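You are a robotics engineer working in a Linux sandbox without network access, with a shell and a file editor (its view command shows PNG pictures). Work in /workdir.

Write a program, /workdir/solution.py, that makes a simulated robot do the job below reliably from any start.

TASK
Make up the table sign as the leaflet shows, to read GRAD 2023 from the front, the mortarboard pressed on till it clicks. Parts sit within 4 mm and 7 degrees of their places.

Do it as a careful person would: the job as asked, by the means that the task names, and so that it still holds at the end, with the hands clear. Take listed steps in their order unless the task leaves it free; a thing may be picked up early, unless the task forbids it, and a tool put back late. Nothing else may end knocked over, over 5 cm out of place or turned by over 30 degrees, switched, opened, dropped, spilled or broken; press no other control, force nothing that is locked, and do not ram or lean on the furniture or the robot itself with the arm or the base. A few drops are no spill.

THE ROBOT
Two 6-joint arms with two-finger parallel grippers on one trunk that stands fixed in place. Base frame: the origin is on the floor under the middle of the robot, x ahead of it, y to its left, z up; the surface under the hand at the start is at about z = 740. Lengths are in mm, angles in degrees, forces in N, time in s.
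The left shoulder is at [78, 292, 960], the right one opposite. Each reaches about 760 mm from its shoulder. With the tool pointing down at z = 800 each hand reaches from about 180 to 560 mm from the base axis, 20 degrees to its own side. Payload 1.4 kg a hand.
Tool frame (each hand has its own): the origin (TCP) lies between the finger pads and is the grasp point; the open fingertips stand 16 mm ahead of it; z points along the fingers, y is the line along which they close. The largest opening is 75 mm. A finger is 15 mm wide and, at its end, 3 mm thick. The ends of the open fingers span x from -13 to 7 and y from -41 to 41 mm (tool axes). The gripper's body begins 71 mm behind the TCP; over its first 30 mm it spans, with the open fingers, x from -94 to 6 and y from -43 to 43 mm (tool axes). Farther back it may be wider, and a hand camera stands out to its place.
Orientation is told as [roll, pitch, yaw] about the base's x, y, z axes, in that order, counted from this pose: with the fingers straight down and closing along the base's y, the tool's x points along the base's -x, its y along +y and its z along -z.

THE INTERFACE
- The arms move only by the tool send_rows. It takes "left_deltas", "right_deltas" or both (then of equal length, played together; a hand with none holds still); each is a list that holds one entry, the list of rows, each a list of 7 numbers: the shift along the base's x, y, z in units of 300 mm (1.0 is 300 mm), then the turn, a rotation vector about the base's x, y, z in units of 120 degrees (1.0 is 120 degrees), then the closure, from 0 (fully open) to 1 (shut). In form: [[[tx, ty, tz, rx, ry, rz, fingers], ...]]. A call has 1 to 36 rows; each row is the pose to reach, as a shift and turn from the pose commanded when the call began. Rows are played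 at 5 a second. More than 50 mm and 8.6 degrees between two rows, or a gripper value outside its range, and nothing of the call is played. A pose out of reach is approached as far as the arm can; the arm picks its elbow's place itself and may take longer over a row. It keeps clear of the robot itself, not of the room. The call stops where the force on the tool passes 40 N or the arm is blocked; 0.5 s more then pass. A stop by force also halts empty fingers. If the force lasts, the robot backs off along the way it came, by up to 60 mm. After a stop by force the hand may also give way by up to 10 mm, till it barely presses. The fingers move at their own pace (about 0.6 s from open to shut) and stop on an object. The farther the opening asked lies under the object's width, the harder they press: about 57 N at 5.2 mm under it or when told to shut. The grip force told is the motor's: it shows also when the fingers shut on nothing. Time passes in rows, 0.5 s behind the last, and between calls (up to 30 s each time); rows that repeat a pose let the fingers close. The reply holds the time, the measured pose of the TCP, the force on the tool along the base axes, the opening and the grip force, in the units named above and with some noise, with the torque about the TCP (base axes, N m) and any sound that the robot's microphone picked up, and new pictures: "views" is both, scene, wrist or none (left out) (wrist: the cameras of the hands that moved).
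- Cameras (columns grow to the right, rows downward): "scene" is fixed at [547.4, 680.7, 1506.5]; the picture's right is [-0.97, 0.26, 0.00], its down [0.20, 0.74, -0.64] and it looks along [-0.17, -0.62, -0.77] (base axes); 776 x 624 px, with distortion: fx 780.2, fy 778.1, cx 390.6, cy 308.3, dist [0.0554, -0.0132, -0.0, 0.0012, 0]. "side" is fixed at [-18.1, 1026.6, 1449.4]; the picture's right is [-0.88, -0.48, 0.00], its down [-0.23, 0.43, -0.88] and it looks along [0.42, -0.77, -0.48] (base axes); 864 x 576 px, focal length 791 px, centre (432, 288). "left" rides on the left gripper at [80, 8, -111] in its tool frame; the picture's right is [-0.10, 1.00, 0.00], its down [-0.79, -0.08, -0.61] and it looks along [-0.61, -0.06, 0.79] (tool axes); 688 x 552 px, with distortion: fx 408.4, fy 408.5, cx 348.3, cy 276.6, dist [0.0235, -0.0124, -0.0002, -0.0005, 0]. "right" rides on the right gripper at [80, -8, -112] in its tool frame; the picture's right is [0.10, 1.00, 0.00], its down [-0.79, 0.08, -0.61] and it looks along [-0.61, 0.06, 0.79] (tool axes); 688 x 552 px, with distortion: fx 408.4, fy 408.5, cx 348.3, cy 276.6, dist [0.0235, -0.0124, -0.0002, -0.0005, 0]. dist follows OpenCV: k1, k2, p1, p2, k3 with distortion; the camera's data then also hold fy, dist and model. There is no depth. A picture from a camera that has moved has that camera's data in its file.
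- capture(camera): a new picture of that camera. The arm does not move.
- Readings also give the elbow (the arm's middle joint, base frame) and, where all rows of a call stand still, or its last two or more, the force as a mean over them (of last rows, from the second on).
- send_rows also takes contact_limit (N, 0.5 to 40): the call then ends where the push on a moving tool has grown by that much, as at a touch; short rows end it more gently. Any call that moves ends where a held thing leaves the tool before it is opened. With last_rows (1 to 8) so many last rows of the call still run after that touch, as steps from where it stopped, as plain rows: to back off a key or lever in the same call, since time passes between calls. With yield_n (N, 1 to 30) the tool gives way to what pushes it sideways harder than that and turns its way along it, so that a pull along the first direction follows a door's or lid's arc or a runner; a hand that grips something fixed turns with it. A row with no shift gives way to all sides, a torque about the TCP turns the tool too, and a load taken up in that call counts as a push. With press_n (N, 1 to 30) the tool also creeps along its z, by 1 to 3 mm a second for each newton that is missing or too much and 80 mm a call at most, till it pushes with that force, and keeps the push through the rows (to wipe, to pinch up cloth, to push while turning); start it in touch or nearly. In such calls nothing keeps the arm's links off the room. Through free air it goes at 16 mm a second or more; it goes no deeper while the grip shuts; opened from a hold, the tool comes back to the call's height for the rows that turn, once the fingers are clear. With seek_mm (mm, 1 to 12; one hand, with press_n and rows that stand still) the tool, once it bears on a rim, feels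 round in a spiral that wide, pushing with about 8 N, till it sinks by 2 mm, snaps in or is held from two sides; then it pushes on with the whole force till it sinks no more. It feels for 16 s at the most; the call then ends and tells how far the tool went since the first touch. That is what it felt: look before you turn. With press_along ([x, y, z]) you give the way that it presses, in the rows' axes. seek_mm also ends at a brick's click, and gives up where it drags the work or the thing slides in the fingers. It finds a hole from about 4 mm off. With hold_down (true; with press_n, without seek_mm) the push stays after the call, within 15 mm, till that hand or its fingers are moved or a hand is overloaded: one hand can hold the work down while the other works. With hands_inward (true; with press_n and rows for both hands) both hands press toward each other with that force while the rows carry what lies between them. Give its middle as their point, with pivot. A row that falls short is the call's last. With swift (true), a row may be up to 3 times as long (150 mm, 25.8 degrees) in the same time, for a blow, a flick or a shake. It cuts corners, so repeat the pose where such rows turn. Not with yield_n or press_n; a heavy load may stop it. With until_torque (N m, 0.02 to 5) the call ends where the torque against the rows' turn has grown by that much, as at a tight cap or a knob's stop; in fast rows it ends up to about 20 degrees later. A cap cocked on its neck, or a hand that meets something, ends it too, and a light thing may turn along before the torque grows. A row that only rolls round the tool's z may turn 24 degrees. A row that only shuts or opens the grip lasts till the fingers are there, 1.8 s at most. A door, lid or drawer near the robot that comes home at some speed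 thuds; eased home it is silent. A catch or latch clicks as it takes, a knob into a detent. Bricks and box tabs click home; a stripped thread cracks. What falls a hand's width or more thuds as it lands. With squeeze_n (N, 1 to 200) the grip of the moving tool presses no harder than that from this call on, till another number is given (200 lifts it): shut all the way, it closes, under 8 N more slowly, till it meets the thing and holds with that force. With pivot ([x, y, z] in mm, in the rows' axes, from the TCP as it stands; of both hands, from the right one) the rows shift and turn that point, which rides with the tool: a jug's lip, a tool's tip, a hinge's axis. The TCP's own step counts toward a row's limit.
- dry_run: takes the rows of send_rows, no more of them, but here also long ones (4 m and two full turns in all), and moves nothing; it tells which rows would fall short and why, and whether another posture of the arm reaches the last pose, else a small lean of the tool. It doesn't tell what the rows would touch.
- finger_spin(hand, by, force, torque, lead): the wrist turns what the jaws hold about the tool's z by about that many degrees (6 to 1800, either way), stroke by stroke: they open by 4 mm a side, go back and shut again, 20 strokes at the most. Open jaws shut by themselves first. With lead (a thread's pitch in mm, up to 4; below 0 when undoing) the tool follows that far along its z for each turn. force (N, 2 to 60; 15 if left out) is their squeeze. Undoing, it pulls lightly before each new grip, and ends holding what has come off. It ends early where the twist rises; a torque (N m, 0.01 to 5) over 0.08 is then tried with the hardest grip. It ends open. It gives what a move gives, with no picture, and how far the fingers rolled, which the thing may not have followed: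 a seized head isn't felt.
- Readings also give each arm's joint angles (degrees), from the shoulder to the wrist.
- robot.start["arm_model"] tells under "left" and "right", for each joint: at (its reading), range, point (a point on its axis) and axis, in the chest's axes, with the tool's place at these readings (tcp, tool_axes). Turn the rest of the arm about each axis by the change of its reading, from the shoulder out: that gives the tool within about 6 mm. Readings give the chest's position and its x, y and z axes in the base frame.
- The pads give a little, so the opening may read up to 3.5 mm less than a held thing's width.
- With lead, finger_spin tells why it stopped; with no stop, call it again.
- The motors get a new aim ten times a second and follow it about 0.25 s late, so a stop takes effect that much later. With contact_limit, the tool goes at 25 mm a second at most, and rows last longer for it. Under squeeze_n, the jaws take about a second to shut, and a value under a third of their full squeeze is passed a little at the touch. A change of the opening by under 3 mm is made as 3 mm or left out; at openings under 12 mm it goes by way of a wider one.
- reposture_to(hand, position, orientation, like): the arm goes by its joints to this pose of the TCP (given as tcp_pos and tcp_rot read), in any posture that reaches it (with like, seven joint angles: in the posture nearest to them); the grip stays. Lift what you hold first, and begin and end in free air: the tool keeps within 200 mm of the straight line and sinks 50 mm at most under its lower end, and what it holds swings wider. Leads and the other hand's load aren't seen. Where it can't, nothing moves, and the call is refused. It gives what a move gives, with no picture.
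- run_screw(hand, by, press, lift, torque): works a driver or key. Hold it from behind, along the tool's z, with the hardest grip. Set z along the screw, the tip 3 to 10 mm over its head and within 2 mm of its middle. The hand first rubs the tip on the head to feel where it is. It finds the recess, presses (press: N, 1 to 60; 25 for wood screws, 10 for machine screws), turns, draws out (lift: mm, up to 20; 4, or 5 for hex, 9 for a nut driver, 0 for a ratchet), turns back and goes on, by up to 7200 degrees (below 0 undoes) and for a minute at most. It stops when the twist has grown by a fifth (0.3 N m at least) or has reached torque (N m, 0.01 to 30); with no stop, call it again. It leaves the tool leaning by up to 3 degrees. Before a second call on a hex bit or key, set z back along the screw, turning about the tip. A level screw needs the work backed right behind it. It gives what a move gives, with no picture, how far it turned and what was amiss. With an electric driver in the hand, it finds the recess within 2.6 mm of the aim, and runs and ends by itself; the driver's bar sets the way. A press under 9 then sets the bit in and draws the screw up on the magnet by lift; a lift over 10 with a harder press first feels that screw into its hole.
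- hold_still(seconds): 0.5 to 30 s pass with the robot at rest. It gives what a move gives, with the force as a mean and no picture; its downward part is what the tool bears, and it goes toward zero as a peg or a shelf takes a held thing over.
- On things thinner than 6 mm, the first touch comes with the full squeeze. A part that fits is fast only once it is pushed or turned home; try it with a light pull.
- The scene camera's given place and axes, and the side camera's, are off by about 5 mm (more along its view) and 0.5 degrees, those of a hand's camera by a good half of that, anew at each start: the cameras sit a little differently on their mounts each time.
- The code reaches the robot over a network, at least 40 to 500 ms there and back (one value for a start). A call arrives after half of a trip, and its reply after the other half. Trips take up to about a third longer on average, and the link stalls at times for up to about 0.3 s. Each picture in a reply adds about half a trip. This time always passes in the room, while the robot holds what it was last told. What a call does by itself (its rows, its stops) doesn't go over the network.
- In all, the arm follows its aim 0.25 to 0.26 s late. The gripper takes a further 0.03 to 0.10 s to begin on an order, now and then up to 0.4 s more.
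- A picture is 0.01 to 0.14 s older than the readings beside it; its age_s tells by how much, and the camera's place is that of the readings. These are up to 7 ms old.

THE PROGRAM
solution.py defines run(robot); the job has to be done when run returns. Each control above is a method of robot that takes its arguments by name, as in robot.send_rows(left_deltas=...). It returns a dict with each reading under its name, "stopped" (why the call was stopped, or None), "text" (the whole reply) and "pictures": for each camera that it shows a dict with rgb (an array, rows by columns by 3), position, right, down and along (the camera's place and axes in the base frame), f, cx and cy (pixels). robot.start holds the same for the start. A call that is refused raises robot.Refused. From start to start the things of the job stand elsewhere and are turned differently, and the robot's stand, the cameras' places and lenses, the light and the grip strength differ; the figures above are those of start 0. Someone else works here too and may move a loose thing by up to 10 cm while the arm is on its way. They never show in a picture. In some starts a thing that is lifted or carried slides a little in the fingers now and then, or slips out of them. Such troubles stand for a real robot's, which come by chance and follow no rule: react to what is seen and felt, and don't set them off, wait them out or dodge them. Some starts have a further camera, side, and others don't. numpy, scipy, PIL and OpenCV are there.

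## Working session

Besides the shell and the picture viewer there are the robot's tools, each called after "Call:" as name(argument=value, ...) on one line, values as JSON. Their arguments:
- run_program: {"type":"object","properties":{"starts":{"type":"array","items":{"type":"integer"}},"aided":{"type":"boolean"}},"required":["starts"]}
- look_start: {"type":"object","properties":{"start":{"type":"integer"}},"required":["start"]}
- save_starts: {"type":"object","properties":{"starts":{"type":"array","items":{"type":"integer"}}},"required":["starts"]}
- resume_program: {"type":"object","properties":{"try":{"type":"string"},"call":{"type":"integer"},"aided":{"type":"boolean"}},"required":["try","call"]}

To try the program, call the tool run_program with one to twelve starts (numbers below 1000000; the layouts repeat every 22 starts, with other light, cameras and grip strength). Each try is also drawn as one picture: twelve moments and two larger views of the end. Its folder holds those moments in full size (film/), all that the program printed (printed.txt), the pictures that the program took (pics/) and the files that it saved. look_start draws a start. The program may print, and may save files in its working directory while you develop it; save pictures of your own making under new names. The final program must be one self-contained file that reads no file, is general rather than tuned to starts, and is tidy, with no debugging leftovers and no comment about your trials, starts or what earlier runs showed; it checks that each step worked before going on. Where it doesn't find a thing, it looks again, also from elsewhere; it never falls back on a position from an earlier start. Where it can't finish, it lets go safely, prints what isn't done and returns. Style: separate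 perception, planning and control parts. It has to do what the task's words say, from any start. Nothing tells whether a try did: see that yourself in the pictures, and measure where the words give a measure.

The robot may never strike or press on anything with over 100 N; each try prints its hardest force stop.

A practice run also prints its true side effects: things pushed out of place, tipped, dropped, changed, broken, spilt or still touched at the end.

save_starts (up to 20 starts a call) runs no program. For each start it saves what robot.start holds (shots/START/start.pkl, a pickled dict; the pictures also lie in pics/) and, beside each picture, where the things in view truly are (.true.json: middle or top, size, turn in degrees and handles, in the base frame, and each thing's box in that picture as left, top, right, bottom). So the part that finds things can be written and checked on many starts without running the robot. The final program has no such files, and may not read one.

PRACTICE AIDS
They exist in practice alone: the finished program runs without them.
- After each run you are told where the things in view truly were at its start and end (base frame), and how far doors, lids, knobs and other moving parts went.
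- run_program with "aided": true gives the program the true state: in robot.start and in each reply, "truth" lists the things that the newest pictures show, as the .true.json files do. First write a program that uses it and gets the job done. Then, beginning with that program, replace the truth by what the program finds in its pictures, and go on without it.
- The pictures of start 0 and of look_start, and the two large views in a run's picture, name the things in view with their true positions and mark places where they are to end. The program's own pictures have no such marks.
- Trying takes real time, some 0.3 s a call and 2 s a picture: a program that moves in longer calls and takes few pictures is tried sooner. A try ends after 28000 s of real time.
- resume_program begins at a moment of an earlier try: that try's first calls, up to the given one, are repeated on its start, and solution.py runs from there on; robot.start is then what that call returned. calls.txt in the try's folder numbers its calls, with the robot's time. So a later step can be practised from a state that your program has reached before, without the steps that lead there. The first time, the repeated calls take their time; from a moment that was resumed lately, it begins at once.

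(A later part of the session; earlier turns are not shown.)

```bash
cd /workdir && cat src/g_plans.py
```

```text
# ======================================================================================
# Planning: the moves of the job
# ======================================================================================

HOVER = 55.0
LEAST_ROOM = 4.0
LEAST_GAP = 1.5
STAND_OFF = 50.0
DROP = 2.0
FIRM_PUSH = 25.0

Reach = collections.namedtuple("Reach", "merit hand grasp")
Handover = collections.namedtuple("Handover", "merit q grasp")
Place = collections.namedtuple("Place", "merit pose tool leads_on")
Pull = collections.namedtuple("Pull", "merit reach way")
Slide = collections.namedtuple("Slide", "merit reach goal in_the_way")


def best_first(options):
    return sorted(options, key=lambda option: -option.merit)


def nominal_room(hand, tools):
    return joint_room(joint_angles(hand, tools))


def room_to_come_down(hand, tools):
    return np.minimum(nominal_room(hand, tools), nominal_room(hand, shift(z=HOVER) @ tools))


def reach_merits(room, cost):
    return np.where(room > LEAST_ROOM, np.minimum(room, 20) - cost, -np.inf)


def sign_at(T, steps):
    """The bodies of the plinth at a pose, with the parts of so many steps in their seats."""
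    return [(shape_of("plinth"), T)] + [(shape_of(kind), T @ seat) for kind, seat in SEATS[:steps]]


def sweep(start, goal):
    """The poses through which a thing passes as it slides to a goal."""
    distance, angle = apart(goal, start)
    shares = np.linspace(0, 1, int(max(distance / 20, angle / 6)) + 2)
    return np.array([between(start, goal, share) for share in shares])


def grasp_gaps(bodies, T, grasps):
    """The clearance of each grasp on a thing at T, as the hand comes down on it."""
    gaps = np.zeros(len(grasps))
    for opening in {grasp.opening for grasp in grasps}:
        which = [i for i, grasp in enumerate(grasps) if grasp.opening == opening]
        tools = np.array([shift(z=z) @ T @ grasps[i].local for i in which for z in (0, 18, 45)])
        gaps[which] = gripper_gaps(bodies, tools, opening).reshape(-1, 3).min(1)
    return gaps


@functools.lru_cache(None)
def free_seating_grasps(step):
    """The seating grasps for a step that keep clear of the sign as it stands by then."""
    kind, seat = SEATS[step]
    grasps = seating_grasps(kind)
    gaps = grasp_gaps(sign_at(np.eye(4), step), seat, grasps)
    return [grasp for grasp, gap in zip(grasps, gaps) if gap > 3]


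@functools.lru_cache(None)
def meeting_poses(hand):
    """Easy poses of a tool in the room between the arms, with their joint readings."""
    random = np.random.default_rng(1)
    tools = np.tile(np.eye(4), (80000, 1, 1))
    tools[:, :3, :3] = Rotation.from_quat(random.standard_normal((len(tools), 4))).as_matrix()
    tools[:, :3, 3] = random.uniform((260, -300, 820), (580, 300, 980), (len(tools), 3))
    qs = joint_angles(hand, tools)
    easy = (joint_room(qs) > 12) & (tools[:, 2, 2] < 0.1)
    return tools[easy], qs[easy]


class Planner:
    """Chooses grasps, handovers, places and viewpoints for the world as it is believed to be."""

    def __init__(self, world):
        self.world, self.arms, self.random = world, world.arms, np.random.default_rng(2)
        # How much chance is mixed into the merits, so that what keeps failing is tried another way.
        self.unrest = 0.0

    def _shaken(self, merits):
        return self.random.normal(merits, self.unrest)

    def load(self, hand):
        part = self.world.held(hand)
        return part and Load(part.shape, part.local)

    def space(self, hand, opening):
        """The room that a hand has now. Till the plinth is found, it may stand anywhere."""
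        bodies = (self.world.bodies([self.world.held(hand)])
                  + swollen(self.arms[other(hand)].bodies(), ARM_BERTH))
        if not self.world.plinth.known:
            top = TABLE_Z + self.world.whole("plinth").high[2]
            bodies.append(block((*TABLE_AREA[0], 0), (*TABLE_AREA[1], top)))
        return Space(self.arms[hand], bodies, opening, self.load(hand))

    def route(self, hand, q, opening):
        if not joint_room(q) > 0:
            return None
        return self.space(hand, opening).route(q, self.random)

    def room_below(self, hand):
        """How far a hand can go straight down with what it holds."""
        arm, drops = self.arms[hand], np.arange(0, 400, 2.0)
        qs = arm.angles(np.array([shift(z=-drop) @ arm.pose for drop in drops]))
        free = joint_room(qs) > 0
        space = Space(arm, self.world.bodies([self.world.held(hand)]), arm.opening, self.load(hand))
        free[free] = space.gaps(qs[free]) > DROP
        return drops[max(free.argmin() - 1, 0)]

    # ----- Grasps

    def reaches(self, shape, T, grasps, bodies, hands=HANDS, leeway=0.0):
        """The ways, best first, in which a hand can come down on a thing at T among some bodies."""
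        tools = T @ np.array([grasp.local for grasp in grasps])
        found = []
        for hand in hands:
            arm = self.arms[hand]
            low, high = (arm.angles(shift(z=z) @ tools) for z in (0, HOVER))
            room = np.minimum(joint_room(low), joint_room(high)) + leeway
            easy = room > LEAST_ROOM
            if easy.any():
                gaps = np.minimum(*(link_gaps(bodies, arm.frames(q[easy])) for q in (low, high)))
                room[easy] = np.minimum(room[easy], LEAST_ROOM + gaps + leeway)
            found += [Reach(merit, hand, grasp) for grasp, merit
                      in zip(grasps, reach_merits(room, [grasp.cost for grasp in grasps]))
                      if merit > -np.inf]
        gaps = grasp_gaps([(shape, T)] + FIXTURES, T, [reach.grasp for reach in found])
        found = [reach for reach, gap in zip(found, gaps) if gap > LEAST_GAP]
        gaps = grasp_gaps(bodies, T, [reach.grasp for reach in found])
        return best_first(reach._replace(merit=self._shaken(reach.merit + min(gap, 10)))
                          for reach, gap in zip(found, gaps) if gap > LEAST_GAP)

    def picks(self, part):
        return self.reaches(part.shape, part.pose, picking_grasps(part.kind),
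                            self.world.bodies([part]))

    def still_free(self, thing, planned, reach):
        """Whether a reach that was planned for a thing at one pose does for it as it lies now."""
        return (thing.known and is_near(thing.pose, planned, 25, 15)
                and bool(self.reaches(thing.shape, thing.pose, [reach.grasp],
                                      self.world.bodies([thing]), [reach.hand], leeway=2.5)))

    def can_seat(self, step, hand, grasp):
        """Whether a hand can set the part that it holds in its seat without a new grasp."""
        closing = X if KINDS[step] == "cap" else Y
        return (abs(grasp.local[:3, 1] @ closing) > 0.9
                and bool(self.seatings(step, self.world.plinth.pose, [grasp], [hand])))

    def seatings(self, step, plinth, grasps=None, hands=HANDS):
        """The ways to set the part of a step in its seat, with the plinth at a pose."""
        kind, seat = SEATS[step]
        bodies = sign_at(plinth, step) + self.world.bodies(self.world.things)
        found = self.reaches(shape_of(kind), plinth @ seat, grasps or free_seating_grasps(step),
                             bodies, hands)
        return [reach for reach in found if kind != "cap" or self._can_press(reach, plinth @ seat)]

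    def _can_press(self, reach, T):
        """Whether the aim that presses a part at T home keeps to the joints' range and off the
        robot's body."""
        hand, grasp = reach.hand, reach.grasp
        q = self.arms[hand].angles(T @ grasp.local)
        q = q + joint_leads(hand, q, inverse(grasp.local)[:3, 3], -FIRM_PUSH * Z)
        return (joint_room(q) > 0
                and gripper_gaps(FIXTURES[1:], tool_pose(hand, q[None]), grasp.width)[0] > -8)

    @staticmethod
    def deliveries(kind, picks, seatings):
        """The picks, best first, that lead to a seating at once or by way of the other hand."""
        found = []
        for pick in picks:
            direct = [seating.merit + 10 for seating in seatings
                      if seating.hand == pick.hand and seating.grasp is pick.grasp]
            far_from_top = (pick.grasp.local[2, 2] > 0.3 if kind == "cap" else
                            apply(pick.grasp.local, 9 * Z)[2] < 2 * FOOT)
            passed = [seating.merit for seating in seatings
                      if seating.hand != pick.hand and far_from_top]
            if direct + passed:
                found.append(pick._replace(merit=pick.merit + max(direct + passed)))
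        return best_first(found)

    def delivery(self, part, step):
        """The best pick from which a part gets to its seat, or None."""
        seatings = self.seatings(step, self.world.plinth.pose)
        found = []
        for pick in self.deliveries(part.kind, self.picks(part), seatings)[:16]:
            if any(s.hand == pick.hand and s.grasp is pick.grasp for s in seatings):
                return pick
            handover = self.handover(part, pick.hand, pick.grasp, seatings)
            if handover is not None:
                found.append(pick._replace(merit=pick.merit + handover.merit))
            if len(found) == 5:
                break
        return max(found, key=lambda pick: pick.merit, default=None)

    # ----- Passing a part from hand to hand

    def handover(self, part, giver, held, seatings):
        """The best way for the other hand to take a part over with a seating grasp, or None."""
        taker = other(giver)
        bodies = self.world.bodies([part])
        tools, qs = meeting_poses(giver)
        poses = tools @ inverse(held.local)
        middles = apply(poses, part.shape.centre[None])
        below = middles * (1, 1, 0) + (TABLE_Z + 20) * Z
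        large = self.world.bodies(self.world.parts) + FIXTURES[1:]
        safety = 0.2 * gaps_to(large, below, 40.0) - 0.04 * (middles[:, 0, 2] - TABLE_Z)
        found = []
        for seating in [seating for seating in seatings if seating.hand == taker][:5]:
            grasp = seating.grasp
            way_in = np.array([grasp.local @ shift(z=-back) for back in (0, 15, 30, STAND_OFF)])
            if gripper_gaps([(gripper_shape(held.opening), held.local)], way_in,
                            grasp.opening).min() < 8:
                continue
            taking = joint_angles(taker, poses @ grasp.local)
            room = np.minimum(joint_room(qs), joint_room(taking))
            travel = abs(qs - PARKED).sum(1) + abs(np.nan_to_num(taking) - PARKED).sum(1)
            merits = self._shaken(np.minimum(room, 25) + safety - 0.01 * travel + seating.merit)
            order = np.argsort(-np.where(room > 10, merits, -np.inf))[:min(60, np.sum(room > 10))]
            for chunk in np.array_split(order, 4) if len(order) >= 4 else ():
                i = next((i for i in chunk[self._can_meet(
                    giver, tools[chunk], held, poses[chunk] @ grasp.local, grasp, bodies)]), None)
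                if i is not None:
                    found.append(Handover(merits[i], self.arms[giver].angles(tools[i]), grasp))
                    break
        return max(found, key=lambda handover: handover.merit, default=None)

    def _can_meet(self, giver, giving, held, taking, grasp, bodies):
        """Which pairs of tool poses leave both hands room to come and go."""
        free = np.ones(len(giving), bool)
        for hand, tools, opening in ((giver, giving, held.opening),
                                     (other(giver), taking, grasp.opening)):
            parked = swollen(self.arms[other(hand)].bodies(PARKED), ARM_BERTH + 10)
            space = Space(self.arms[hand], bodies + parked, opening)
            for back in (0, STAND_OFF):
                qs = self.arms[hand].angles(tools @ shift(z=-back))
                free &= joint_room(qs) > 6
                if free.any():
                    free[free] = space.gaps(qs[free]) > 25
        return free

    # ----- Setting a part down in a better place

    def resting_place(self, part, step, hand, grasp, slide=None):
        """The best place to lay a part that is held with this grasp, or None.

        If it can't be laid flat, it is set down at a tilt and left to settle.
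        """
        for tilt in (0, 20, -20, 40, -40, 60, -60):
            as_if = grasp._replace(local=grasp.local @ shift(z=9) @ rot_y(tilt) @ shift(z=-9))
            place = self._flat_place(part, step, hand, as_if, slide)
            if place is not None:
                lowest = apply(place.tool @ inverse(grasp.local), part.shape.hull)[:, 2].min()
                return place._replace(merit=place.merit - abs(tilt),
                                      tool=shift(z=max(TABLE_Z - lowest, 0) + DROP) @ place.tool)
        return None

    def _flat_place(self, part, step, hand, grasp, slide):
        plinth = self.world.plinth.pose
        way = sweep(plinth, slide.goal) if slide else [plinth]
        loose = self.world.bodies([part, self.world.plinth])
        taken = loose + [(self.world.plinth.shape, T) for T in way] + FIXTURES[1:]
        spots = lattice((250, -450, 0), (610, 450, 0), 30)
        free = gaps_to(taken, spots[:, None] + (TABLE_Z + 8) * Z, part.shape.radius)
        spots, free = spots[free > 12], free[free > 12]
        turns = np.array([part.shape.resting(rot_z(angle) @ rest) for rest in part.shape.rests
                          if (rest @ grasp.local)[2, 2] < -0.5 for angle in range(0, 360, 20)])
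        if not len(turns):
            return None
        poses = np.tile(turns, (len(spots), 1, 1))
        poses[:, :3, 3] += np.repeat(spots, len(turns), axis=0)
        room = room_to_come_down(hand, poses @ grasp.local)
        merits = (reach_merits(room - 4, 0) + 0.2 * np.repeat(np.minimum(free, 40), len(turns))
                  - 0.01 * np.linalg.norm(poses[:, :3, 3] - part.pose[:3, 3], axis=1)
                  - 0.5 * apply(poses, part.shape.centre[None])[:, 0, 2] + 0.5 * TABLE_Z)
        poses, merits = poses[merits > -np.inf], merits[merits > -np.inf]
        if not len(poses):
            return None

        seatings = self.seatings(step, way[-1])
        grasps = [g for g in picking_grasps(part.kind) if (turns @ g.local)[:, 2, 2].min() < -0.6]
        onward = self.deliveries(part.kind, [Reach(-g.cost, h, g) for g in grasps for h in HANDS],
                                 seatings)
        stopover = -100 - 0.1 * np.linalg.norm(poses[:, :2, 3] - (350, 0), axis=1)
        merits = merits + np.max([stopover] + [pick.merit + reach_merits(
            nominal_room(pick.hand, poses @ pick.grasp.local) - 4, 0) for pick in onward[:40]], 0)
        order = np.argsort(-merits)
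        fallback = None
        for i in np.r_[order[:10], order[10:600:10]]:
            if self.reaches(part.shape, shift(z=DROP) @ poses[i], [grasp],
                            self.world.bodies([part]), [hand]):
                picks = self.reaches(part.shape, poses[i], grasps, loose + sign_at(way[-1], step))
                place = Place(merits[i], poses[i], poses[i] @ grasp.local,
                              bool(self.deliveries(part.kind, picks, seatings)))
                if place.leads_on:
                    return place
                fallback = fallback or place
        return fallback

    def relocation(self, part, step, slide=None):
        """The best pick for laying a part in a better place, or None."""
        picks = self.picks(part)
        found = []
        for pick in picks[:3] + picks[3::max(len(picks) // 12, 1)]:
            place = self.resting_place(part, step, pick.hand, pick.grasp, slide)
            if place is not None:
                found.append(pick._replace(merit=pick.merit + place.merit + 100 * place.leads_on))
            if sum(pick.merit > 100 for pick in found) == 3:
                break
        return max(found, key=lambda pick: pick.merit, default=None)

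    def pull(self, part):
        """The best way to draw a part that no hand can take into the open, or None."""
        bodies, grasps = self.world.bodies([part]), touches(part.shape, part.pose)
        found = []
        for reach in self.reaches(part.shape, part.pose, grasps, bodies)[:5]:
            arm = self.arms[reach.hand]
            for length, angle in itertools.product((40, 70, 100), range(0, 360, 20)):
                way = apply(rot_z(angle), length * X)
                poses = sweep(part.pose, shift(*way) @ part.pose)
                gaps = gaps_to(bodies + FIXTURES[1:], apply(poses, part.shape.hull))
                qs = arm.angles(poses @ reach.grasp.local)
                if (gaps.min() > min(gaps[0] - 1, 10) and joint_room(qs).min() > LEAST_ROOM
                        and Space(arm, bodies, 0).gaps(qs).min() > 0):
                    far = np.linalg.norm(poses[-1, :2, 3] - (400, 220 * side_of(reach.hand)))
                    merit = reach.merit + 0.5 * min(gaps[-1], 40) - 0.15 * far
                    found.append(Pull(merit, reach, way))
        return max(found, key=lambda pull: pull.merit, default=None)

    # ----- Sliding the plinth to where the hands reach all its seats

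    @staticmethod
    def seat_merits(poses, step):
        """How well each hand reaches a step's seat, for a stack of poses of the plinth."""
        merits = {hand: np.full(len(poses), -np.inf) for hand in HANDS}
        for grasp in free_seating_grasps(step):
            tools = poses @ SEATS[step][1] @ grasp.local
            cramped = tools[:, 0, 3] < 340
            cramped[cramped] = gripper_gaps(FIXTURES[1:], tools[cramped], grasp.opening) < 12
            for hand in HANDS:
                room = room_to_come_down(hand, tools) - 3 - 90 * cramped
                merits[hand] = np.maximum(merits[hand], reach_merits(room, 2 * grasp.cost))
        return merits

    def seats_in_reach(self, steps, plinth, spare=0.0):
        return all(max(self.seat_merits(plinth[None], step).values()) > spare
                   and self.seatings(step, plinth) for step in steps)

    def slide(self, parts):
        """The best move of the plinth, given the parts that are left by step, or None."""
        plinth, leaflet = self.world.plinth, self.world.bodies(self.world.things)
        now = plinth.pose
        places = lattice((330, -100, -60), (470, 100, 60), 20)
        goals = rot_z(places[:, 2] + heading(now[:, 0]))
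        goals[:, :3, 3] = np.c_[places[:, :2], np.full(len(places), now[2, 3])]
        distances = np.linalg.norm(goals[:, :3, 3] - now[:3, 3], axis=1)
        merits = -0.02 * distances - 0.06 * abs(places[:, 2])
        merits -= 100 * (gaps_to(FIXTURES[1:] + leaflet, apply(goals, plinth.shape.hull)) < 30)
        picks = {step: self.reaches(part.shape, part.pose, picking_grasps(part.kind), leaflet)
                 for step, part in parts.items() if part.known}
        for step in parts:
            by_hand = self.seat_merits(goals, step)
            either = np.maximum(*by_hand.values())
            takers = {other(pick.hand) for pick in picks.get(step, ()) if pick.merit > 15}
            merits = merits + 0.4 * np.max([either - 12] + [by_hand[hand] for hand in takers], 0)

        reaches = self.reaches(plinth.shape, now, sliding_grasps(), self.world.bodies([plinth]))
        holds = [merit + reach_merits(nominal_room(hand, goals @ grasp.local) - 4, 0)
                 for merit, hand, grasp in reaches]
        holds = np.reshape(holds, (-1, len(goals)))
        merits += 0.3 * (holds.max(0, initial=-np.inf) - 45)
        bother = {step: 4 if self.picks(parts[step]) else 40 for step in picks}
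        best = Slide(-np.inf, None, None, None)
        for i in np.argsort(-merits)[:min(np.sum(merits > -50), 150)]:
            way, reach = sweep(now, goals[i]), reaches[holds[:, i].argmax()]
            if merits[i] > best.merit and self._can_slide(reach, way):
                in_the_way = [step for step in picks
                              if self._in_the_way(parts[step], step, picks[step], way)]
                merit = merits[i] - sum(bother[step] for step in in_the_way)
                if merit > best.merit and self.seats_in_reach(parts, goals[i], 3):
                    best = Slide(merit, reach, goals[i], in_the_way)
        return best if best.reach else None

    def _can_slide(self, reach, way):
        plinth, arm = self.world.plinth, self.arms[reach.hand]
        fixed = self.world.bodies(self.world.things)
        gaps = gaps_to(fixed + FIXTURES[1:], apply(way, plinth.shape.hull))
        qs = arm.angles(way @ reach.grasp.local)
        return (gaps.min() > min(gaps[0] - 1, 25) and joint_room(qs).min() > LEAST_ROOM
                and Space(arm, fixed, reach.grasp.opening).gaps(qs).min() > 25)

    def _in_the_way(self, part, step, picks, way):
        """Whether the plinth would run into a part, or the sign would hem it in."""
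        gaps = gaps_to([(self.world.plinth.shape, np.eye(4))],
                       apply(inverse(way) @ part.pose, part.shape.hull))
        grasps = [pick.grasp for pick in picks[:12]]
        return (gaps.min() < min(gaps[0] - 1, 20)
                or not np.any(grasp_gaps(sign_at(way[-1], step), part.pose, grasps) > 8))

    # ----- Viewpoints

    def viewpoints(self, hand, target, distance, facing=None, watched=None):
        """Joint readings, best first, from which a hand's camera sees a point well.

        With facing, the point lies on a flat thing with that normal, to be seen from either side.
        """
        arm, count = self.arms[hand], 6000
        mount = self.world.cameras[hand].local
        yaw, pitch, roll = self.random.uniform((-150, -30, -50), (150, 65, 50), (count, 3)).T
        tools = rot_z(yaw) @ rot_y(-pitch) @ rot_x(roll) @ DOWN
        spots = self.random.uniform((-0.3, -0.4, 1), (0.3, -0.18, 1), (count, 3))
        depths = self.random.uniform(0.9, 1.9, count)
        spots = apply(mount, spots * distance * depths[:, None])
        tools[:, :3, 3] = target - (tools[:, :3, :3] @ spots[..., None])[..., 0]
        eyes = apply(tools, mount[None, :3, 3])[:, 0]
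        sights = unit(eyes - target)
        qs = joint_angles(hand, tools)
        merits = (reach_merits(joint_room(qs) - 4, 12 * depths)
                  - 0.02 * abs(np.nan_to_num(qs) - arm.q).sum(1))
        if facing is None:
            merits += 20 * np.minimum(sights[:, 2], 0.85)
        else:
            merits += 50 * np.minimum(abs(sights @ facing), 0.7) - 20 * abs(sights[:, 2] - 0.5)
        merits[tools[:, 2, 3] < TABLE_Z + 80] = -np.inf
        order = np.argsort(-merits)[:np.sum(merits > -np.inf)]
        screens = self.world.bodies([watched]) + self.arms[other(hand)].bodies()
        lines = target + np.linspace(0.15, 0.9, 16)[:, None] * (eyes[order] - target)[:, None]
        order = order[gaps_to(screens, lines) > 10]
        space = self.space(hand, FULL_OPENING)
        for first in range(0, len(order), 50):
            qs = arm.angles(tools[order[first:first + 50]])
            qs = qs[joint_room(qs) > LEAST_ROOM]
            yield from qs[space.gaps(qs) > 32] if len(qs) else ()
```

```bash
cd /workdir && cat src/b_shapes.py; cat src/f_space.py
```

```text
# ======================================================================================
# Models: the parts of the kit
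# ======================================================================================

GOLD, WHITE, NAVY, BLACK = range(4)
CREASE, FOLD, SMOOTH = range(3)

FOOT = 15.0
HALF_THICKNESS = 8.0
LOWER_TIER, UPPER_TIER = 24.0, 78.0
PEG = (104.0, -36.0)
POST_TOP, PIN_TOP = 40.0, 53.5
BOARD, BOARD_LOW, BOARD_TOP, BUTTON_TOP, CROWN = 27.0, 18.0, 22.0, 23.5, 18.0

# Outlines over the foot, seen from the front, with the matter on their left.
OUTLINES = {
    "G": [[(-14.5, 15), (14.5, 15), (26, 26.8), (26, 53.4), (-2.8, 53.4), (-2.8, 41.3),
           (14, 41.3), (14, 31.6), (9.5, 27), (-9.5, 27), (-14, 31.6), (-14, 70.4), (-9.3, 75),
           (9.3, 75), (14, 70.4), (14, 60.5), (26, 60.5), (26, 75.1), (14.5, 87), (-14.5, 87),
           (-26, 75.1), (-26, 26.8)]],
    "R": [[(-26, 15), (-14, 15), (-14, 43.8), (5.7, 43.8), (14, 36.2), (14, 15), (26, 15),
           (26, 41.6), (18.9, 48.1), (26, 54.6), (26, 75.2), (14.6, 87), (-26, 87)],
          [(-14, 55.8), (-14, 75), (9.5, 75), (14, 70.1), (14, 59.6), (9.9, 55.8)]],
    "A": [[(-26, 15), (-14, 15), (-14, 40.2), (14, 40.2), (14, 15), (26, 15), (26, 70.1),
           (10.7, 87), (-10.7, 87), (-26, 70.1)],
          [(-14, 52.2), (-14, 65.6), (-5.4, 75), (5.4, 75), (14, 65.6), (14, 52.2)]],
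    "D": [[(-26, 15), (10.5, 15), (26, 30.5), (26, 71.5), (10.5, 87), (-26, 87)],
          [(-14, 27), (-14, 75), (5.6, 75), (14, 66.6), (14, 35.4), (5.6, 27)]],
    "2": [[(-18, 15), (18, 15), (18, 24), (-9, 24), (-9, 27.6), (18, 43.2), (18, 56.6), (10, 65),
           (-10, 65), (-18, 56.6), (-18, 47.8), (-9, 47.8), (-9, 53.1), (-6.1, 56), (6.1, 56),
           (9, 53.1), (9, 48.4), (-18, 32.8)]],
    "0": [[(-10, 15), (10, 15), (18, 23.5), (18, 56.5), (10, 65), (-10, 65), (-18, 56.5),
           (-18, 23.5)],
          [(-9, 27), (-9, 53), (-6.1, 56), (6.1, 56), (9, 53), (9, 27), (6.1, 24), (-6.1, 24)]],
    "3": [[(-10, 15), (10, 15), (18, 23.5), (18, 37), (15, 40), (18, 43), (18, 56.5), (10, 65),
           (-10, 65), (-18, 56.5), (-18, 49.5), (-9, 49.5), (-9, 53.1), (-6.1, 56), (6.1, 56),
           (9, 53.1), (9, 47.1), (6, 44.5), (-6, 44.5), (-6, 35.5), (6, 35.5), (9, 33), (9, 27),
           (6.1, 24), (-6.1, 24), (-9, 27), (-9, 30.5), (-18, 30.5), (-18, 23.5)]],
}

# The drawings and titles on the leaflet: their corners on the sheet, and how dark they are.
PRINT = [((75, 167), (195, 215), 1.3), ((-52, 150), (52, 233), 0.55),
         ((-195, 150), (-77, 215), 0.5), ((78, 8), (202, 102), 0.6), ((-53, 76), (47, 106), 0.6),
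         ((-58, 30), (60, 76), 1.1), ((-195, 38), (-76, 88), 1.1), ((40, 275), (198, 295), 0.5),
         ((-198, 120), (-72, 135), 0.4)]

# The leaflet's steps in their order: the kind of part, and its seat in the plinth's frame.
# That frame lies under the plinth's middle; x runs along the rows and y to the back.
SEATS = ([(kind, shift(-99 + 66 * i, 30, UPPER_TIER - FOOT)) for i, kind in enumerate("GRAD")]
         + [(kind, shift(-109 + 50 * i, -30, LOWER_TIER - FOOT)) for i, kind in enumerate("2023")]
         + [("cap", shift(*PEG, POST_TOP))])
KINDS = [kind for kind, _ in SEATS]


class Shape:
    """A rigid body: its edges, its distance function, its paint and the ways it can rest.

    An edge is a row of two ends, the normals of its two faces, its kind and its rounding.
    In a full turn about its z, its edges look alike so many times.
    """

    def __init__(self, low, high, distance, edges=(), paint=None, rests=(np.eye(4),), likes=1):
        self.low, self.high = np.array(low, float), np.array(high, float)
        self.centre = (self.low + self.high) / 2
        self.radius = np.linalg.norm(self.high - self.centre)
        self.distance, self.edges, self.paint, self.rests = distance, np.array(edges), paint, rests
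        self.symmetries = rot_z(np.arange(likes) * 360 / likes)

    def grain(self):
        return max(2.0, self.radius / 35)

    def surface(self):
        """Points all over the body, with their normals."""
        points = lattice(self.low - 0.3, self.high + 0.3, 0.7 * self.grain)
        gap = self.distance(points)
        near = abs(gap) < 0.4 * self.grain
        points, gap = points[near], gap[near]
        normals = unit(np.stack([self.distance(points + 0.3 * axis)
                                 - self.distance(points - 0.3 * axis) for axis in (X, Y, Z)], 1))
        return points - gap[:, None] * normals, normals

    def paints(self):
        return self.paint(self.surface[0])

    def hull(self):
        return shell(self.low, self.high, self.radius / 4)

    def resting(self, turned, x=0.0, y=0.0):
        """The pose, turned as given, that lays the body on the table with its middle at x, y."""
        T = pose(turned[:3, :3])
        middle = apply(T, self.centre)
        return shift(x - middle[0], y - middle[1], TABLE_Z - apply(T, self.hull)[:, 2].min()) @ T


def prism_edges(outline, low, high, rounding=0.0, smooth=False, ends=(-1, 1)):
    """The edges of an outline that is drawn out along z."""
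    edges = []
    sides = np.roll(outline, -1, 0) - outline
    normals = np.c_[unit(sides[:, ::-1] * (1, -1)), np.zeros(len(sides))]
    for i, (corner, side) in enumerate(zip(outline, sides)):
        for end in ends:
            z = low if end < 0 else high
            edges.append(np.r_[corner, z, corner + side, z, end * Z, normals[i], CREASE, rounding])
        convex = np.cross(normals[i - 1], normals[i])[2] > 0
        kind = SMOOTH if smooth else CREASE if convex else FOLD
        edges.append(np.r_[corner, low, corner, high, normals[i - 1], normals[i], kind,
                           rounding * (kind == CREASE)])
    return edges


def turned_edges(T, edges):
    edges = np.array(edges)
    vectors = edges[:, :12].reshape(-1, 3) @ T[:3, :3].T
    return list(np.c_[vectors.reshape(-1, 12), edges[:, 12:]])


def character_shape(kind, rounding=0.3):
    """A letter or numeral that stands on its foot at the origin and faces -y."""
    outlines = [np.array(outline, float) for outline in OUTLINES[kind]]
    half, height = outlines[0].max(0)
    foot = np.array([(1.5 - half, 0), (half - 1.5, 0), (half, 1.5), (half, FOOT), (-half, FOOT),
                     (-half, 1.5)])
    edges = [edge for outline in outlines + [foot]
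             for edge in prism_edges(outline, -HALF_THICKNESS, HALF_THICKNESS, rounding)]

    margin, scale = np.array([60.0, 40.0]), 4
    face = np.zeros((170 * scale, 120 * scale), np.uint8)
    for polygons in (outlines, [foot]):
        cv2.fillPoly(face, [np.round((p + margin) * scale).astype(np.int32) for p in polygons], 1)
    field = (ndimage.distance_transform_edt(1 - face) - ndimage.distance_transform_edt(face)
             + face) / scale

    def distance(points):
        cells = (points[..., [2, 0]] + margin[::-1]) * scale
        across = ndimage.map_coordinates(field, np.moveaxis(cells, -1, 0), order=1, mode="nearest")
        through = abs(points[..., 1]) - HALF_THICKNESS
        return (np.hypot(np.maximum(across, 0), np.maximum(through, 0))
                + np.minimum(np.maximum(across, through), 0))

    colour = GOLD if kind.isalpha() else WHITE
    rests = (rot_x(-90), rot_x(90), np.eye(4), rot_y(90), rot_y(-90), rot_y(180))
    return Shape((-half, -HALF_THICKNESS, 0), (half, HALF_THICKNESS, height), distance,
                 turned_edges(rot_x(90), edges),
                 lambda points: np.where(points[:, 2] < FOOT + 0.1, NAVY, colour), rests,
                 2 if kind in "A0" else 1)


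def cap_shape():
    """The mortarboard, standing on its crown with the tassel toward -y."""
    edges = (prism_edges(rectangle(-BOARD, -BOARD, BOARD, BOARD), BOARD_LOW, BOARD_TOP, 0.9)
             + prism_edges(circle((0, 0), CROWN), 0, BOARD_LOW, smooth=True, ends=(-1,))
             + prism_edges(circle((0, 0), 4.0, 10), BOARD_TOP, BUTTON_TOP, smooth=True, ends=(1,)))
    cord = [((0, -4, 22.5), (0, -28, 22.5), 0.9), ((0, -28.5, 14), (0, -28.5, 6), 2.5)]

    def trim(points):
        return np.minimum.reduce([cylinder_distance(points, (0, 0), 4.0, BOARD_TOP, BUTTON_TOP)]
                                 + [rod_distance(points, *rod) for rod in cord])

    def distance(points):
        board = box_distance(points, (-BOARD, -BOARD, BOARD_LOW), (BOARD, BOARD, BOARD_TOP))
        return np.minimum.reduce([board, cylinder_distance(points, (0, 0), CROWN, 0, BOARD_TOP),
                                  trim(points)])

    return Shape((-BOARD, -BOARD - 4, 0), (BOARD, BOARD + 4, BUTTON_TOP), distance, edges,
                 lambda points: np.where(trim(points) < 0.3, GOLD, BLACK),
                 rests=(np.eye(4), rot_x(180)), likes=4)


def plinth_shape(rounding=0.6):
    """The stepped plinth with its eight slots and its peg."""
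    profile = np.array([(-60, 2), (60, 2), (60, UPPER_TIER), (0, UPPER_TIER), (0, LOWER_TIER),
                        (-60, LOWER_TIER)], float)
    edges = turned_edges(pose(np.c_[Y, Z, X]), prism_edges(profile, -145, 145, rounding))
    edges += prism_edges(circle(PEG, 9), LOWER_TIER, POST_TOP, smooth=True)
    edges += prism_edges(circle(PEG, 5, 12), POST_TOP, PIN_TOP - 2, smooth=True, ends=())
    slots = []
    for kind, seat in SEATS[:8]:
        size = np.array([max(OUTLINES[kind][0])[0] + 0.3, HALF_THICKNESS + 0.3])
        middle, floor = seat[:2, 3], seat[2, 3]
        slots.append((np.r_[middle - size, floor], np.r_[middle + size, floor + FOOT + 5]))
        for inward, a, b in zip((Y, -X, -Y, X), range(4), (1, 2, 3, 0)):
            slope = unit(inward + Z)
            for grow, z, faces, kind in ((1, FOOT, (Z, slope), CREASE), (0, 0, (Z, inward), FOLD),
                                         (0, FOOT - 1, (slope, inward), CREASE)):
                corners = rectangle(*(middle - size - grow), *(middle + size + grow))
                edges.append(np.r_[corners[a], floor + z, corners[b], floor + z, *faces, kind, 0])
    lows, highs = np.array(slots).transpose(1, 0, 2)

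    def peg(points):
        return np.minimum(cylinder_distance(points, PEG, 9, LOWER_TIER, POST_TOP),
                          cylinder_distance(points, PEG, 4.8, LOWER_TIER, PIN_TOP))

    def distance(points):
        gap = np.minimum(box_distance(points, (-145, -60, 2), (145, 60, LOWER_TIER)),
                         box_distance(points, (-145, 0, 2), (145, 60, UPPER_TIER)))
        near = gap < 9
        gap[near] = np.maximum(gap[near], -box_distance(points[near, None], lows, highs).min(-1))
        return np.minimum(gap, peg(points))

    return Shape((-145, -60, 0), (145, 60, UPPER_TIER), distance, edges,
                 lambda points: np.where(peg(points) < 0.5, GOLD, NAVY))


def leaflet_shape():
    """The leaflet's stand: its lower edge lies along y, and it leans back toward +x."""
    def distance(points):
        board = box_distance(apply(rot_y(-30), points), (0, -210, 0), (2, 210, 297))
        return np.minimum(board, box_distance(points, (0, -210, 0), (190, 210, 2)))

    return Shape((0, -210, 0), (190, 210, 260), distance)


@functools.lru_cache(None)
def shape_of(kind):
    makers = {"plinth": plinth_shape, "cap": cap_shape, "leaflet": leaflet_shape}
    return makers[kind]() if kind in makers else character_shape(kind)


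@functools.lru_cache(None)
def sign_shape(steps):
    """The plinth with the parts of these steps in their seats, as one body."""
    plinth = shape_of("plinth")
    bodies = [(plinth, np.eye(4))] + [(shape_of(KINDS[step]), SEATS[step][1]) for step in steps]

    def gaps(points):
        return np.array([shape.distance(apply(inverse(T), points)) for shape, T in bodies])

    def paint(points):
        paints = [shape.paint(apply(inverse(T), points)) for shape, T in bodies]
        return np.choose(gaps(points).argmin(0), paints)

    high = np.max([apply(T, shape.high) for shape, T in bodies], 0)
    return Shape(plinth.low, high, lambda points: gaps(points).min(0), plinth.edges, paint)


# ======================================================================================
# Planning: room to move
# ======================================================================================

FAR = 60.0
# From careful to bold: the clearance on the way, how fast it has to grow away from a cramped end,
# and how many random waypoints are tried.
ROUTE_TERMS = ((22, 0.25, 0), (22, 0.25, 25), (22, 0.25, 60), (22, 0.08, 25), (10, 0.03, 60))
ARM_BERTH = 18.0
PARKED = np.array([-20.0, -5.0, 100.0, 78.0, 90.0, -20.0])

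Load = collections.namedtuple("Load", "shape local")


def block(low, high):
    return Shape(low, high, lambda points: box_distance(points, low, high)), np.eye(4)


# The table, the robot's stand and trunk, and the wall.
FIXTURES = [block((-900, -1500, 0), (1500, 1500, TABLE_Z)),
            block((-900, -560, 0), (170, 560, 880)),
            block((-900, -520, 0), (140, 520, 1020)),
            block((950, -1500, 0), (1500, 1500, 2500))]


def swollen(bodies, by):
    def swell(shape):
        return Shape(shape.low - by, shape.high + by, lambda points: shape.distance(points) - by)

    return [(swell(shape), T) for shape, T in bodies]


def gaps_to(bodies, points, radii=0.0):
    """For each stack of balls, how far it is from the nearest of the bodies, up to FAR."""
    reach = FAR + np.max(radii)
    radii = np.broadcast_to(radii, points.shape[:-1])
    gaps = np.full(len(points), FAR)
    lows, highs = points.min(1), points.max(1)
    for shape, T in bodies:
        corners = apply(T, shell(shape.low, shape.high, 1e9))
        near = ((lows < corners.max(0) + reach) & (highs > corners.min(0) - reach)).all(1)
        local = apply(inverse(T), points[near])
        gap = box_distance(local, shape.low, shape.high) - radii[near]
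        close = gap < FAR / 2
        gap[close] = shape.distance(local[close]) - radii[near][close]
        gaps[near] = np.minimum(gaps[near], gap.min(1))
    return gaps


def gripper_gaps(bodies, tools, opening):
    """The clearance of a gripper at a stack of poses; its rear is given a wider berth."""
    balls = gripper_balls(round(opening))
    berth = 0.03 * np.linalg.norm(balls[:, [0, 2]] - (0, 16), axis=1)
    return gaps_to(bodies, apply(tools, balls[:, :3]), balls[:, 3] + berth)


def link_gaps(bodies, frames):
    """The clearance of forearm and wrist, for a stack of an arm's link frames."""
    elbow, end, wrist = frames[1:4, :, :3, 3]
    motor = wrist + 58 * frames[2, :, :3, 0]
    balls = np.stack([0.5 * elbow + 0.5 * end, 0.25 * elbow + 0.75 * end, end, wrist, motor], 1)
    return gaps_to(bodies, balls, 55.0)


class Space:
    """The room that an arm has among some bodies, with its opening and what it holds."""

    def __init__(self, arm, bodies, opening, load=None):
        self.arm, self.bodies, self.opening, self.load = arm, bodies + FIXTURES, opening, load

    def gaps(self, qs):
        """The clearance at each row of joint readings."""
        frames = self.arm.frames(qs)
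        gaps = np.minimum(gripper_gaps(self.bodies, frames[-1], self.opening),
                          link_gaps(self.bodies, frames))
        if self.load is not None:
            hull = apply(frames[-1] @ self.load.local, self.load.shape.hull)
            gaps = np.minimum(gaps, gaps_to(self.bodies, hull))
        return gaps

    def raised(self, q):
        """Readings that hold the tool higher than q does, and nearer the shoulder."""
        T = self.arm.frames(q)[-1]
        inward = unit((60, 300 * side_of(self.arm.hand), T[2, 3]) - T[:3, 3])
        moves = [shift(*(up * Z + back * inward)) @ T
                 for up, back in ((50, 0), (110, 0), (110, 60), (180, 60), (0, 80))]
        qs = self.arm.angles(np.array(moves + [T @ shift(z=-70)]))
        return list(qs[joint_room(qs) > 2])

    def route(self, goal, random):
        """Joint readings to pass, in straight legs, from here to the goal; None if barred."""
        start = self.arm.q
        ends = np.array([start, goal])
        end_gaps = self.gaps(ends)
        end_points = self.arm.frames(ends)[-1][:, :3, 3]
        if end_gaps[1] < -12:
            return None

        def is_free(gap, growth, a, b):
            qs = np.linspace(a, b, int(abs(b - a).max() / 2.5) + 2)
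            away = np.linalg.norm(self.arm.frames(qs)[-1][:, None, :3, 3] - end_points, axis=-1)
            near_ends = np.minimum(0.8 * end_gaps, end_gaps) - 1 + growth * away
            return np.all(self.gaps(qs) >= np.minimum(gap, near_ends.min(1)))

        vias = self.raised(start) + self.raised(goal) + self.raised((start + goal) / 2) + [PARKED]
        for gap, growth, extra in ROUTE_TERMS:
            drawn = random.uniform(ends.min(0) - 25, ends.max(0) + 25, (4 * extra + 1, 6))
            drawn = drawn[(joint_room(drawn) > 5) & (self.gaps(drawn) > gap)][:extra]
            route = shortest_route([start, goal] + vias + list(drawn),
                                   functools.partial(is_free, gap, growth))
            if route is not None:
                return route
        return None


def shortest_route(nodes, is_free):
    """The shortest way from the first node to the second, testing legs only as they are needed."""
    nodes = np.array(nodes)
    lengths = np.linalg.norm((nodes[:, None] - nodes) * (1, 1, 1, 0.6, 0.6, 0.3), axis=-1) + 10
    tested = set()
    for _ in range(150):
        before = csgraph.dijkstra(lengths, indices=0, return_predecessors=True)[1]
        if before[1] < 0:
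            break
        chain = [1]
        while chain[0] != 0:
            chain.insert(0, before[chain[0]])
        for leg in set(zip(chain, chain[1:])) - tested:
            if not is_free(*nodes[list(leg)]):
                lengths[leg] = lengths[leg[::-1]] = 0
                break
            tested.add(leg)
        else:
            return nodes[chain[1:]]
    return None


# ======================================================================================
# Planning: ways to take hold
# ======================================================================================

TIP_HEIGHT = 3.0

# The tool's pose in the thing's frame, the width that it grips, the opening with which it comes
# and goes, and a cost.
Grasp = collections.namedtuple("Grasp", "local width opening cost")


def jaws(point, closing, outward, width, gapes, cost=0.0, pad=9.0):
    """The grasps, either way round, that pinch a point from the outward side."""
    return [Grasp(pose(np.c_[np.cross(outward, y), y, -outward], point + pad * outward), width,
                  min(width + gape, FULL_OPENING), cost + 3.0 * i)
            for y in (closing, -closing) for i, gape in enumerate(gapes)]


def leaning(axis, toward, angle):
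    return axis * np.cos(angle * RAD) + toward * np.sin(angle * RAD)


@functools.lru_cache(None)
def seating_grasps(kind):
    """The grasps with which a part can be set in its seat."""
    if kind == "cap":
        middle = Z * (BOARD_LOW + BOARD_TOP) / 2
        return [grasp for lean in range(-50, 51, 10) for grasp in
                jaws(middle, X, leaning(Z, Y, lean), 2 * BOARD, (21, 10), abs(lean) / 8, pad=5.0)]
    top = Z * (shape_of(kind).high[2] - 9)
    return [grasp for lean in range(-40, 41, 10) for grasp in
            jaws(top, Y, leaning(Z, X, lean), 2 * HALF_THICKNESS, (14,), abs(lean) / 5, pad=0.0)]


@functools.lru_cache(None)
def picking_grasps(kind):
    """The grasps with which a part can be taken from the table, however it rests."""
    grasps = list(seating_grasps(kind))
    if kind == "cap":
        for angle, lean in itertools.product((-50, 50), range(-40, 41, 20)):
            closing = leaning(X, Y, angle)
            outward = leaning(-Z, np.cross(Z, closing), lean)
            grasps += jaws(Z * 2.5, closing, outward, 2 * CROWN, (20,), 5.0)
        for side, lean in itertools.product((-X, X), range(0, 51, 10)):
            beside_tassel = Z * (BOARD_LOW + BOARD_TOP) / 2 + 14 * side
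            grasps += jaws(beside_tassel, Y, leaning(Z, side, lean), 2 * BOARD, (21,), 8.0, pad=5.0)
        return grasps
    half, _, height = shape_of(kind).high
    for face, lean in itertools.product((-Y, Y), (*range(-50, 41, 10), 45, 50)):
        depth = TIP_HEIGHT - HALF_THICKNESS + 7 * (np.cos(lean * RAD) + abs(np.sin(lean * RAD)))
        for z, cost in ((FOOT / 2 + 1, 0.0), (height - 0.75 * half, 6.0)):
            grasps += jaws(z * Z + depth * face, X, leaning(face, -Z, lean), 2 * half, (22, 10),
                           cost + abs(lean - 20) / 15)
    for angle in range(50, 311, 20):
        foot = np.array([(half - 10) * np.sin(angle * RAD), 0, FOOT / 2 + 1])
        grasps += jaws(foot, Y, leaning(Z, X, angle), 2 * HALF_THICKNESS, (20,), 3.0, pad=5.0)
    return grasps


@functools.lru_cache(None)
def sliding_grasps():
    """The grasps by which the plinth is slid: across its upper tier, or between two slots."""
    grasps = []
    for lean in range(-45, 46, 15):
        for x in range(-120, 121, 40):
            grasps += jaws(np.array([x, 30, UPPER_TIER - 14]), Y, leaning(Z, X, lean), 60.0, (15,),
                           abs(x) / 20)
        for x in (-66, 0, 66) if abs(lean) >= 30 else ():
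            grasps += jaws(np.array([x, 30, UPPER_TIER + 3.5]), X, leaning(Z, Y, lean), 13.4, (24,),
                           6 + abs(x) / 10)
    return grasps


def touches(shape, T):
    """The poses, as grasps, in which shut fingertips hover over the flat top of a thing at T."""
    points, normals = shape.surface
    tops = points[normals @ T[2, :3] > 0.9]
    placed = apply(T, tops)
    merits = placed[:, 2] - shape.distance(tops - 6 * T[2, :3]) - 0.02 * placed[:, 0]
    over = inverse(T) @ shift(*placed[merits.argmax()] + 8 * Z) if len(tops) else None
    return [Grasp(over @ rot_z(yaw) @ rot_y(-lean) @ DOWN @ rot_z(roll) @ shift(z=-16), 0.0, 0.0,
                  lean / 10)
            for yaw in range(-90, 91, 15) for lean in range(0, 61, 10) for roll in range(0, 360, 45)
            if over is not None]
```

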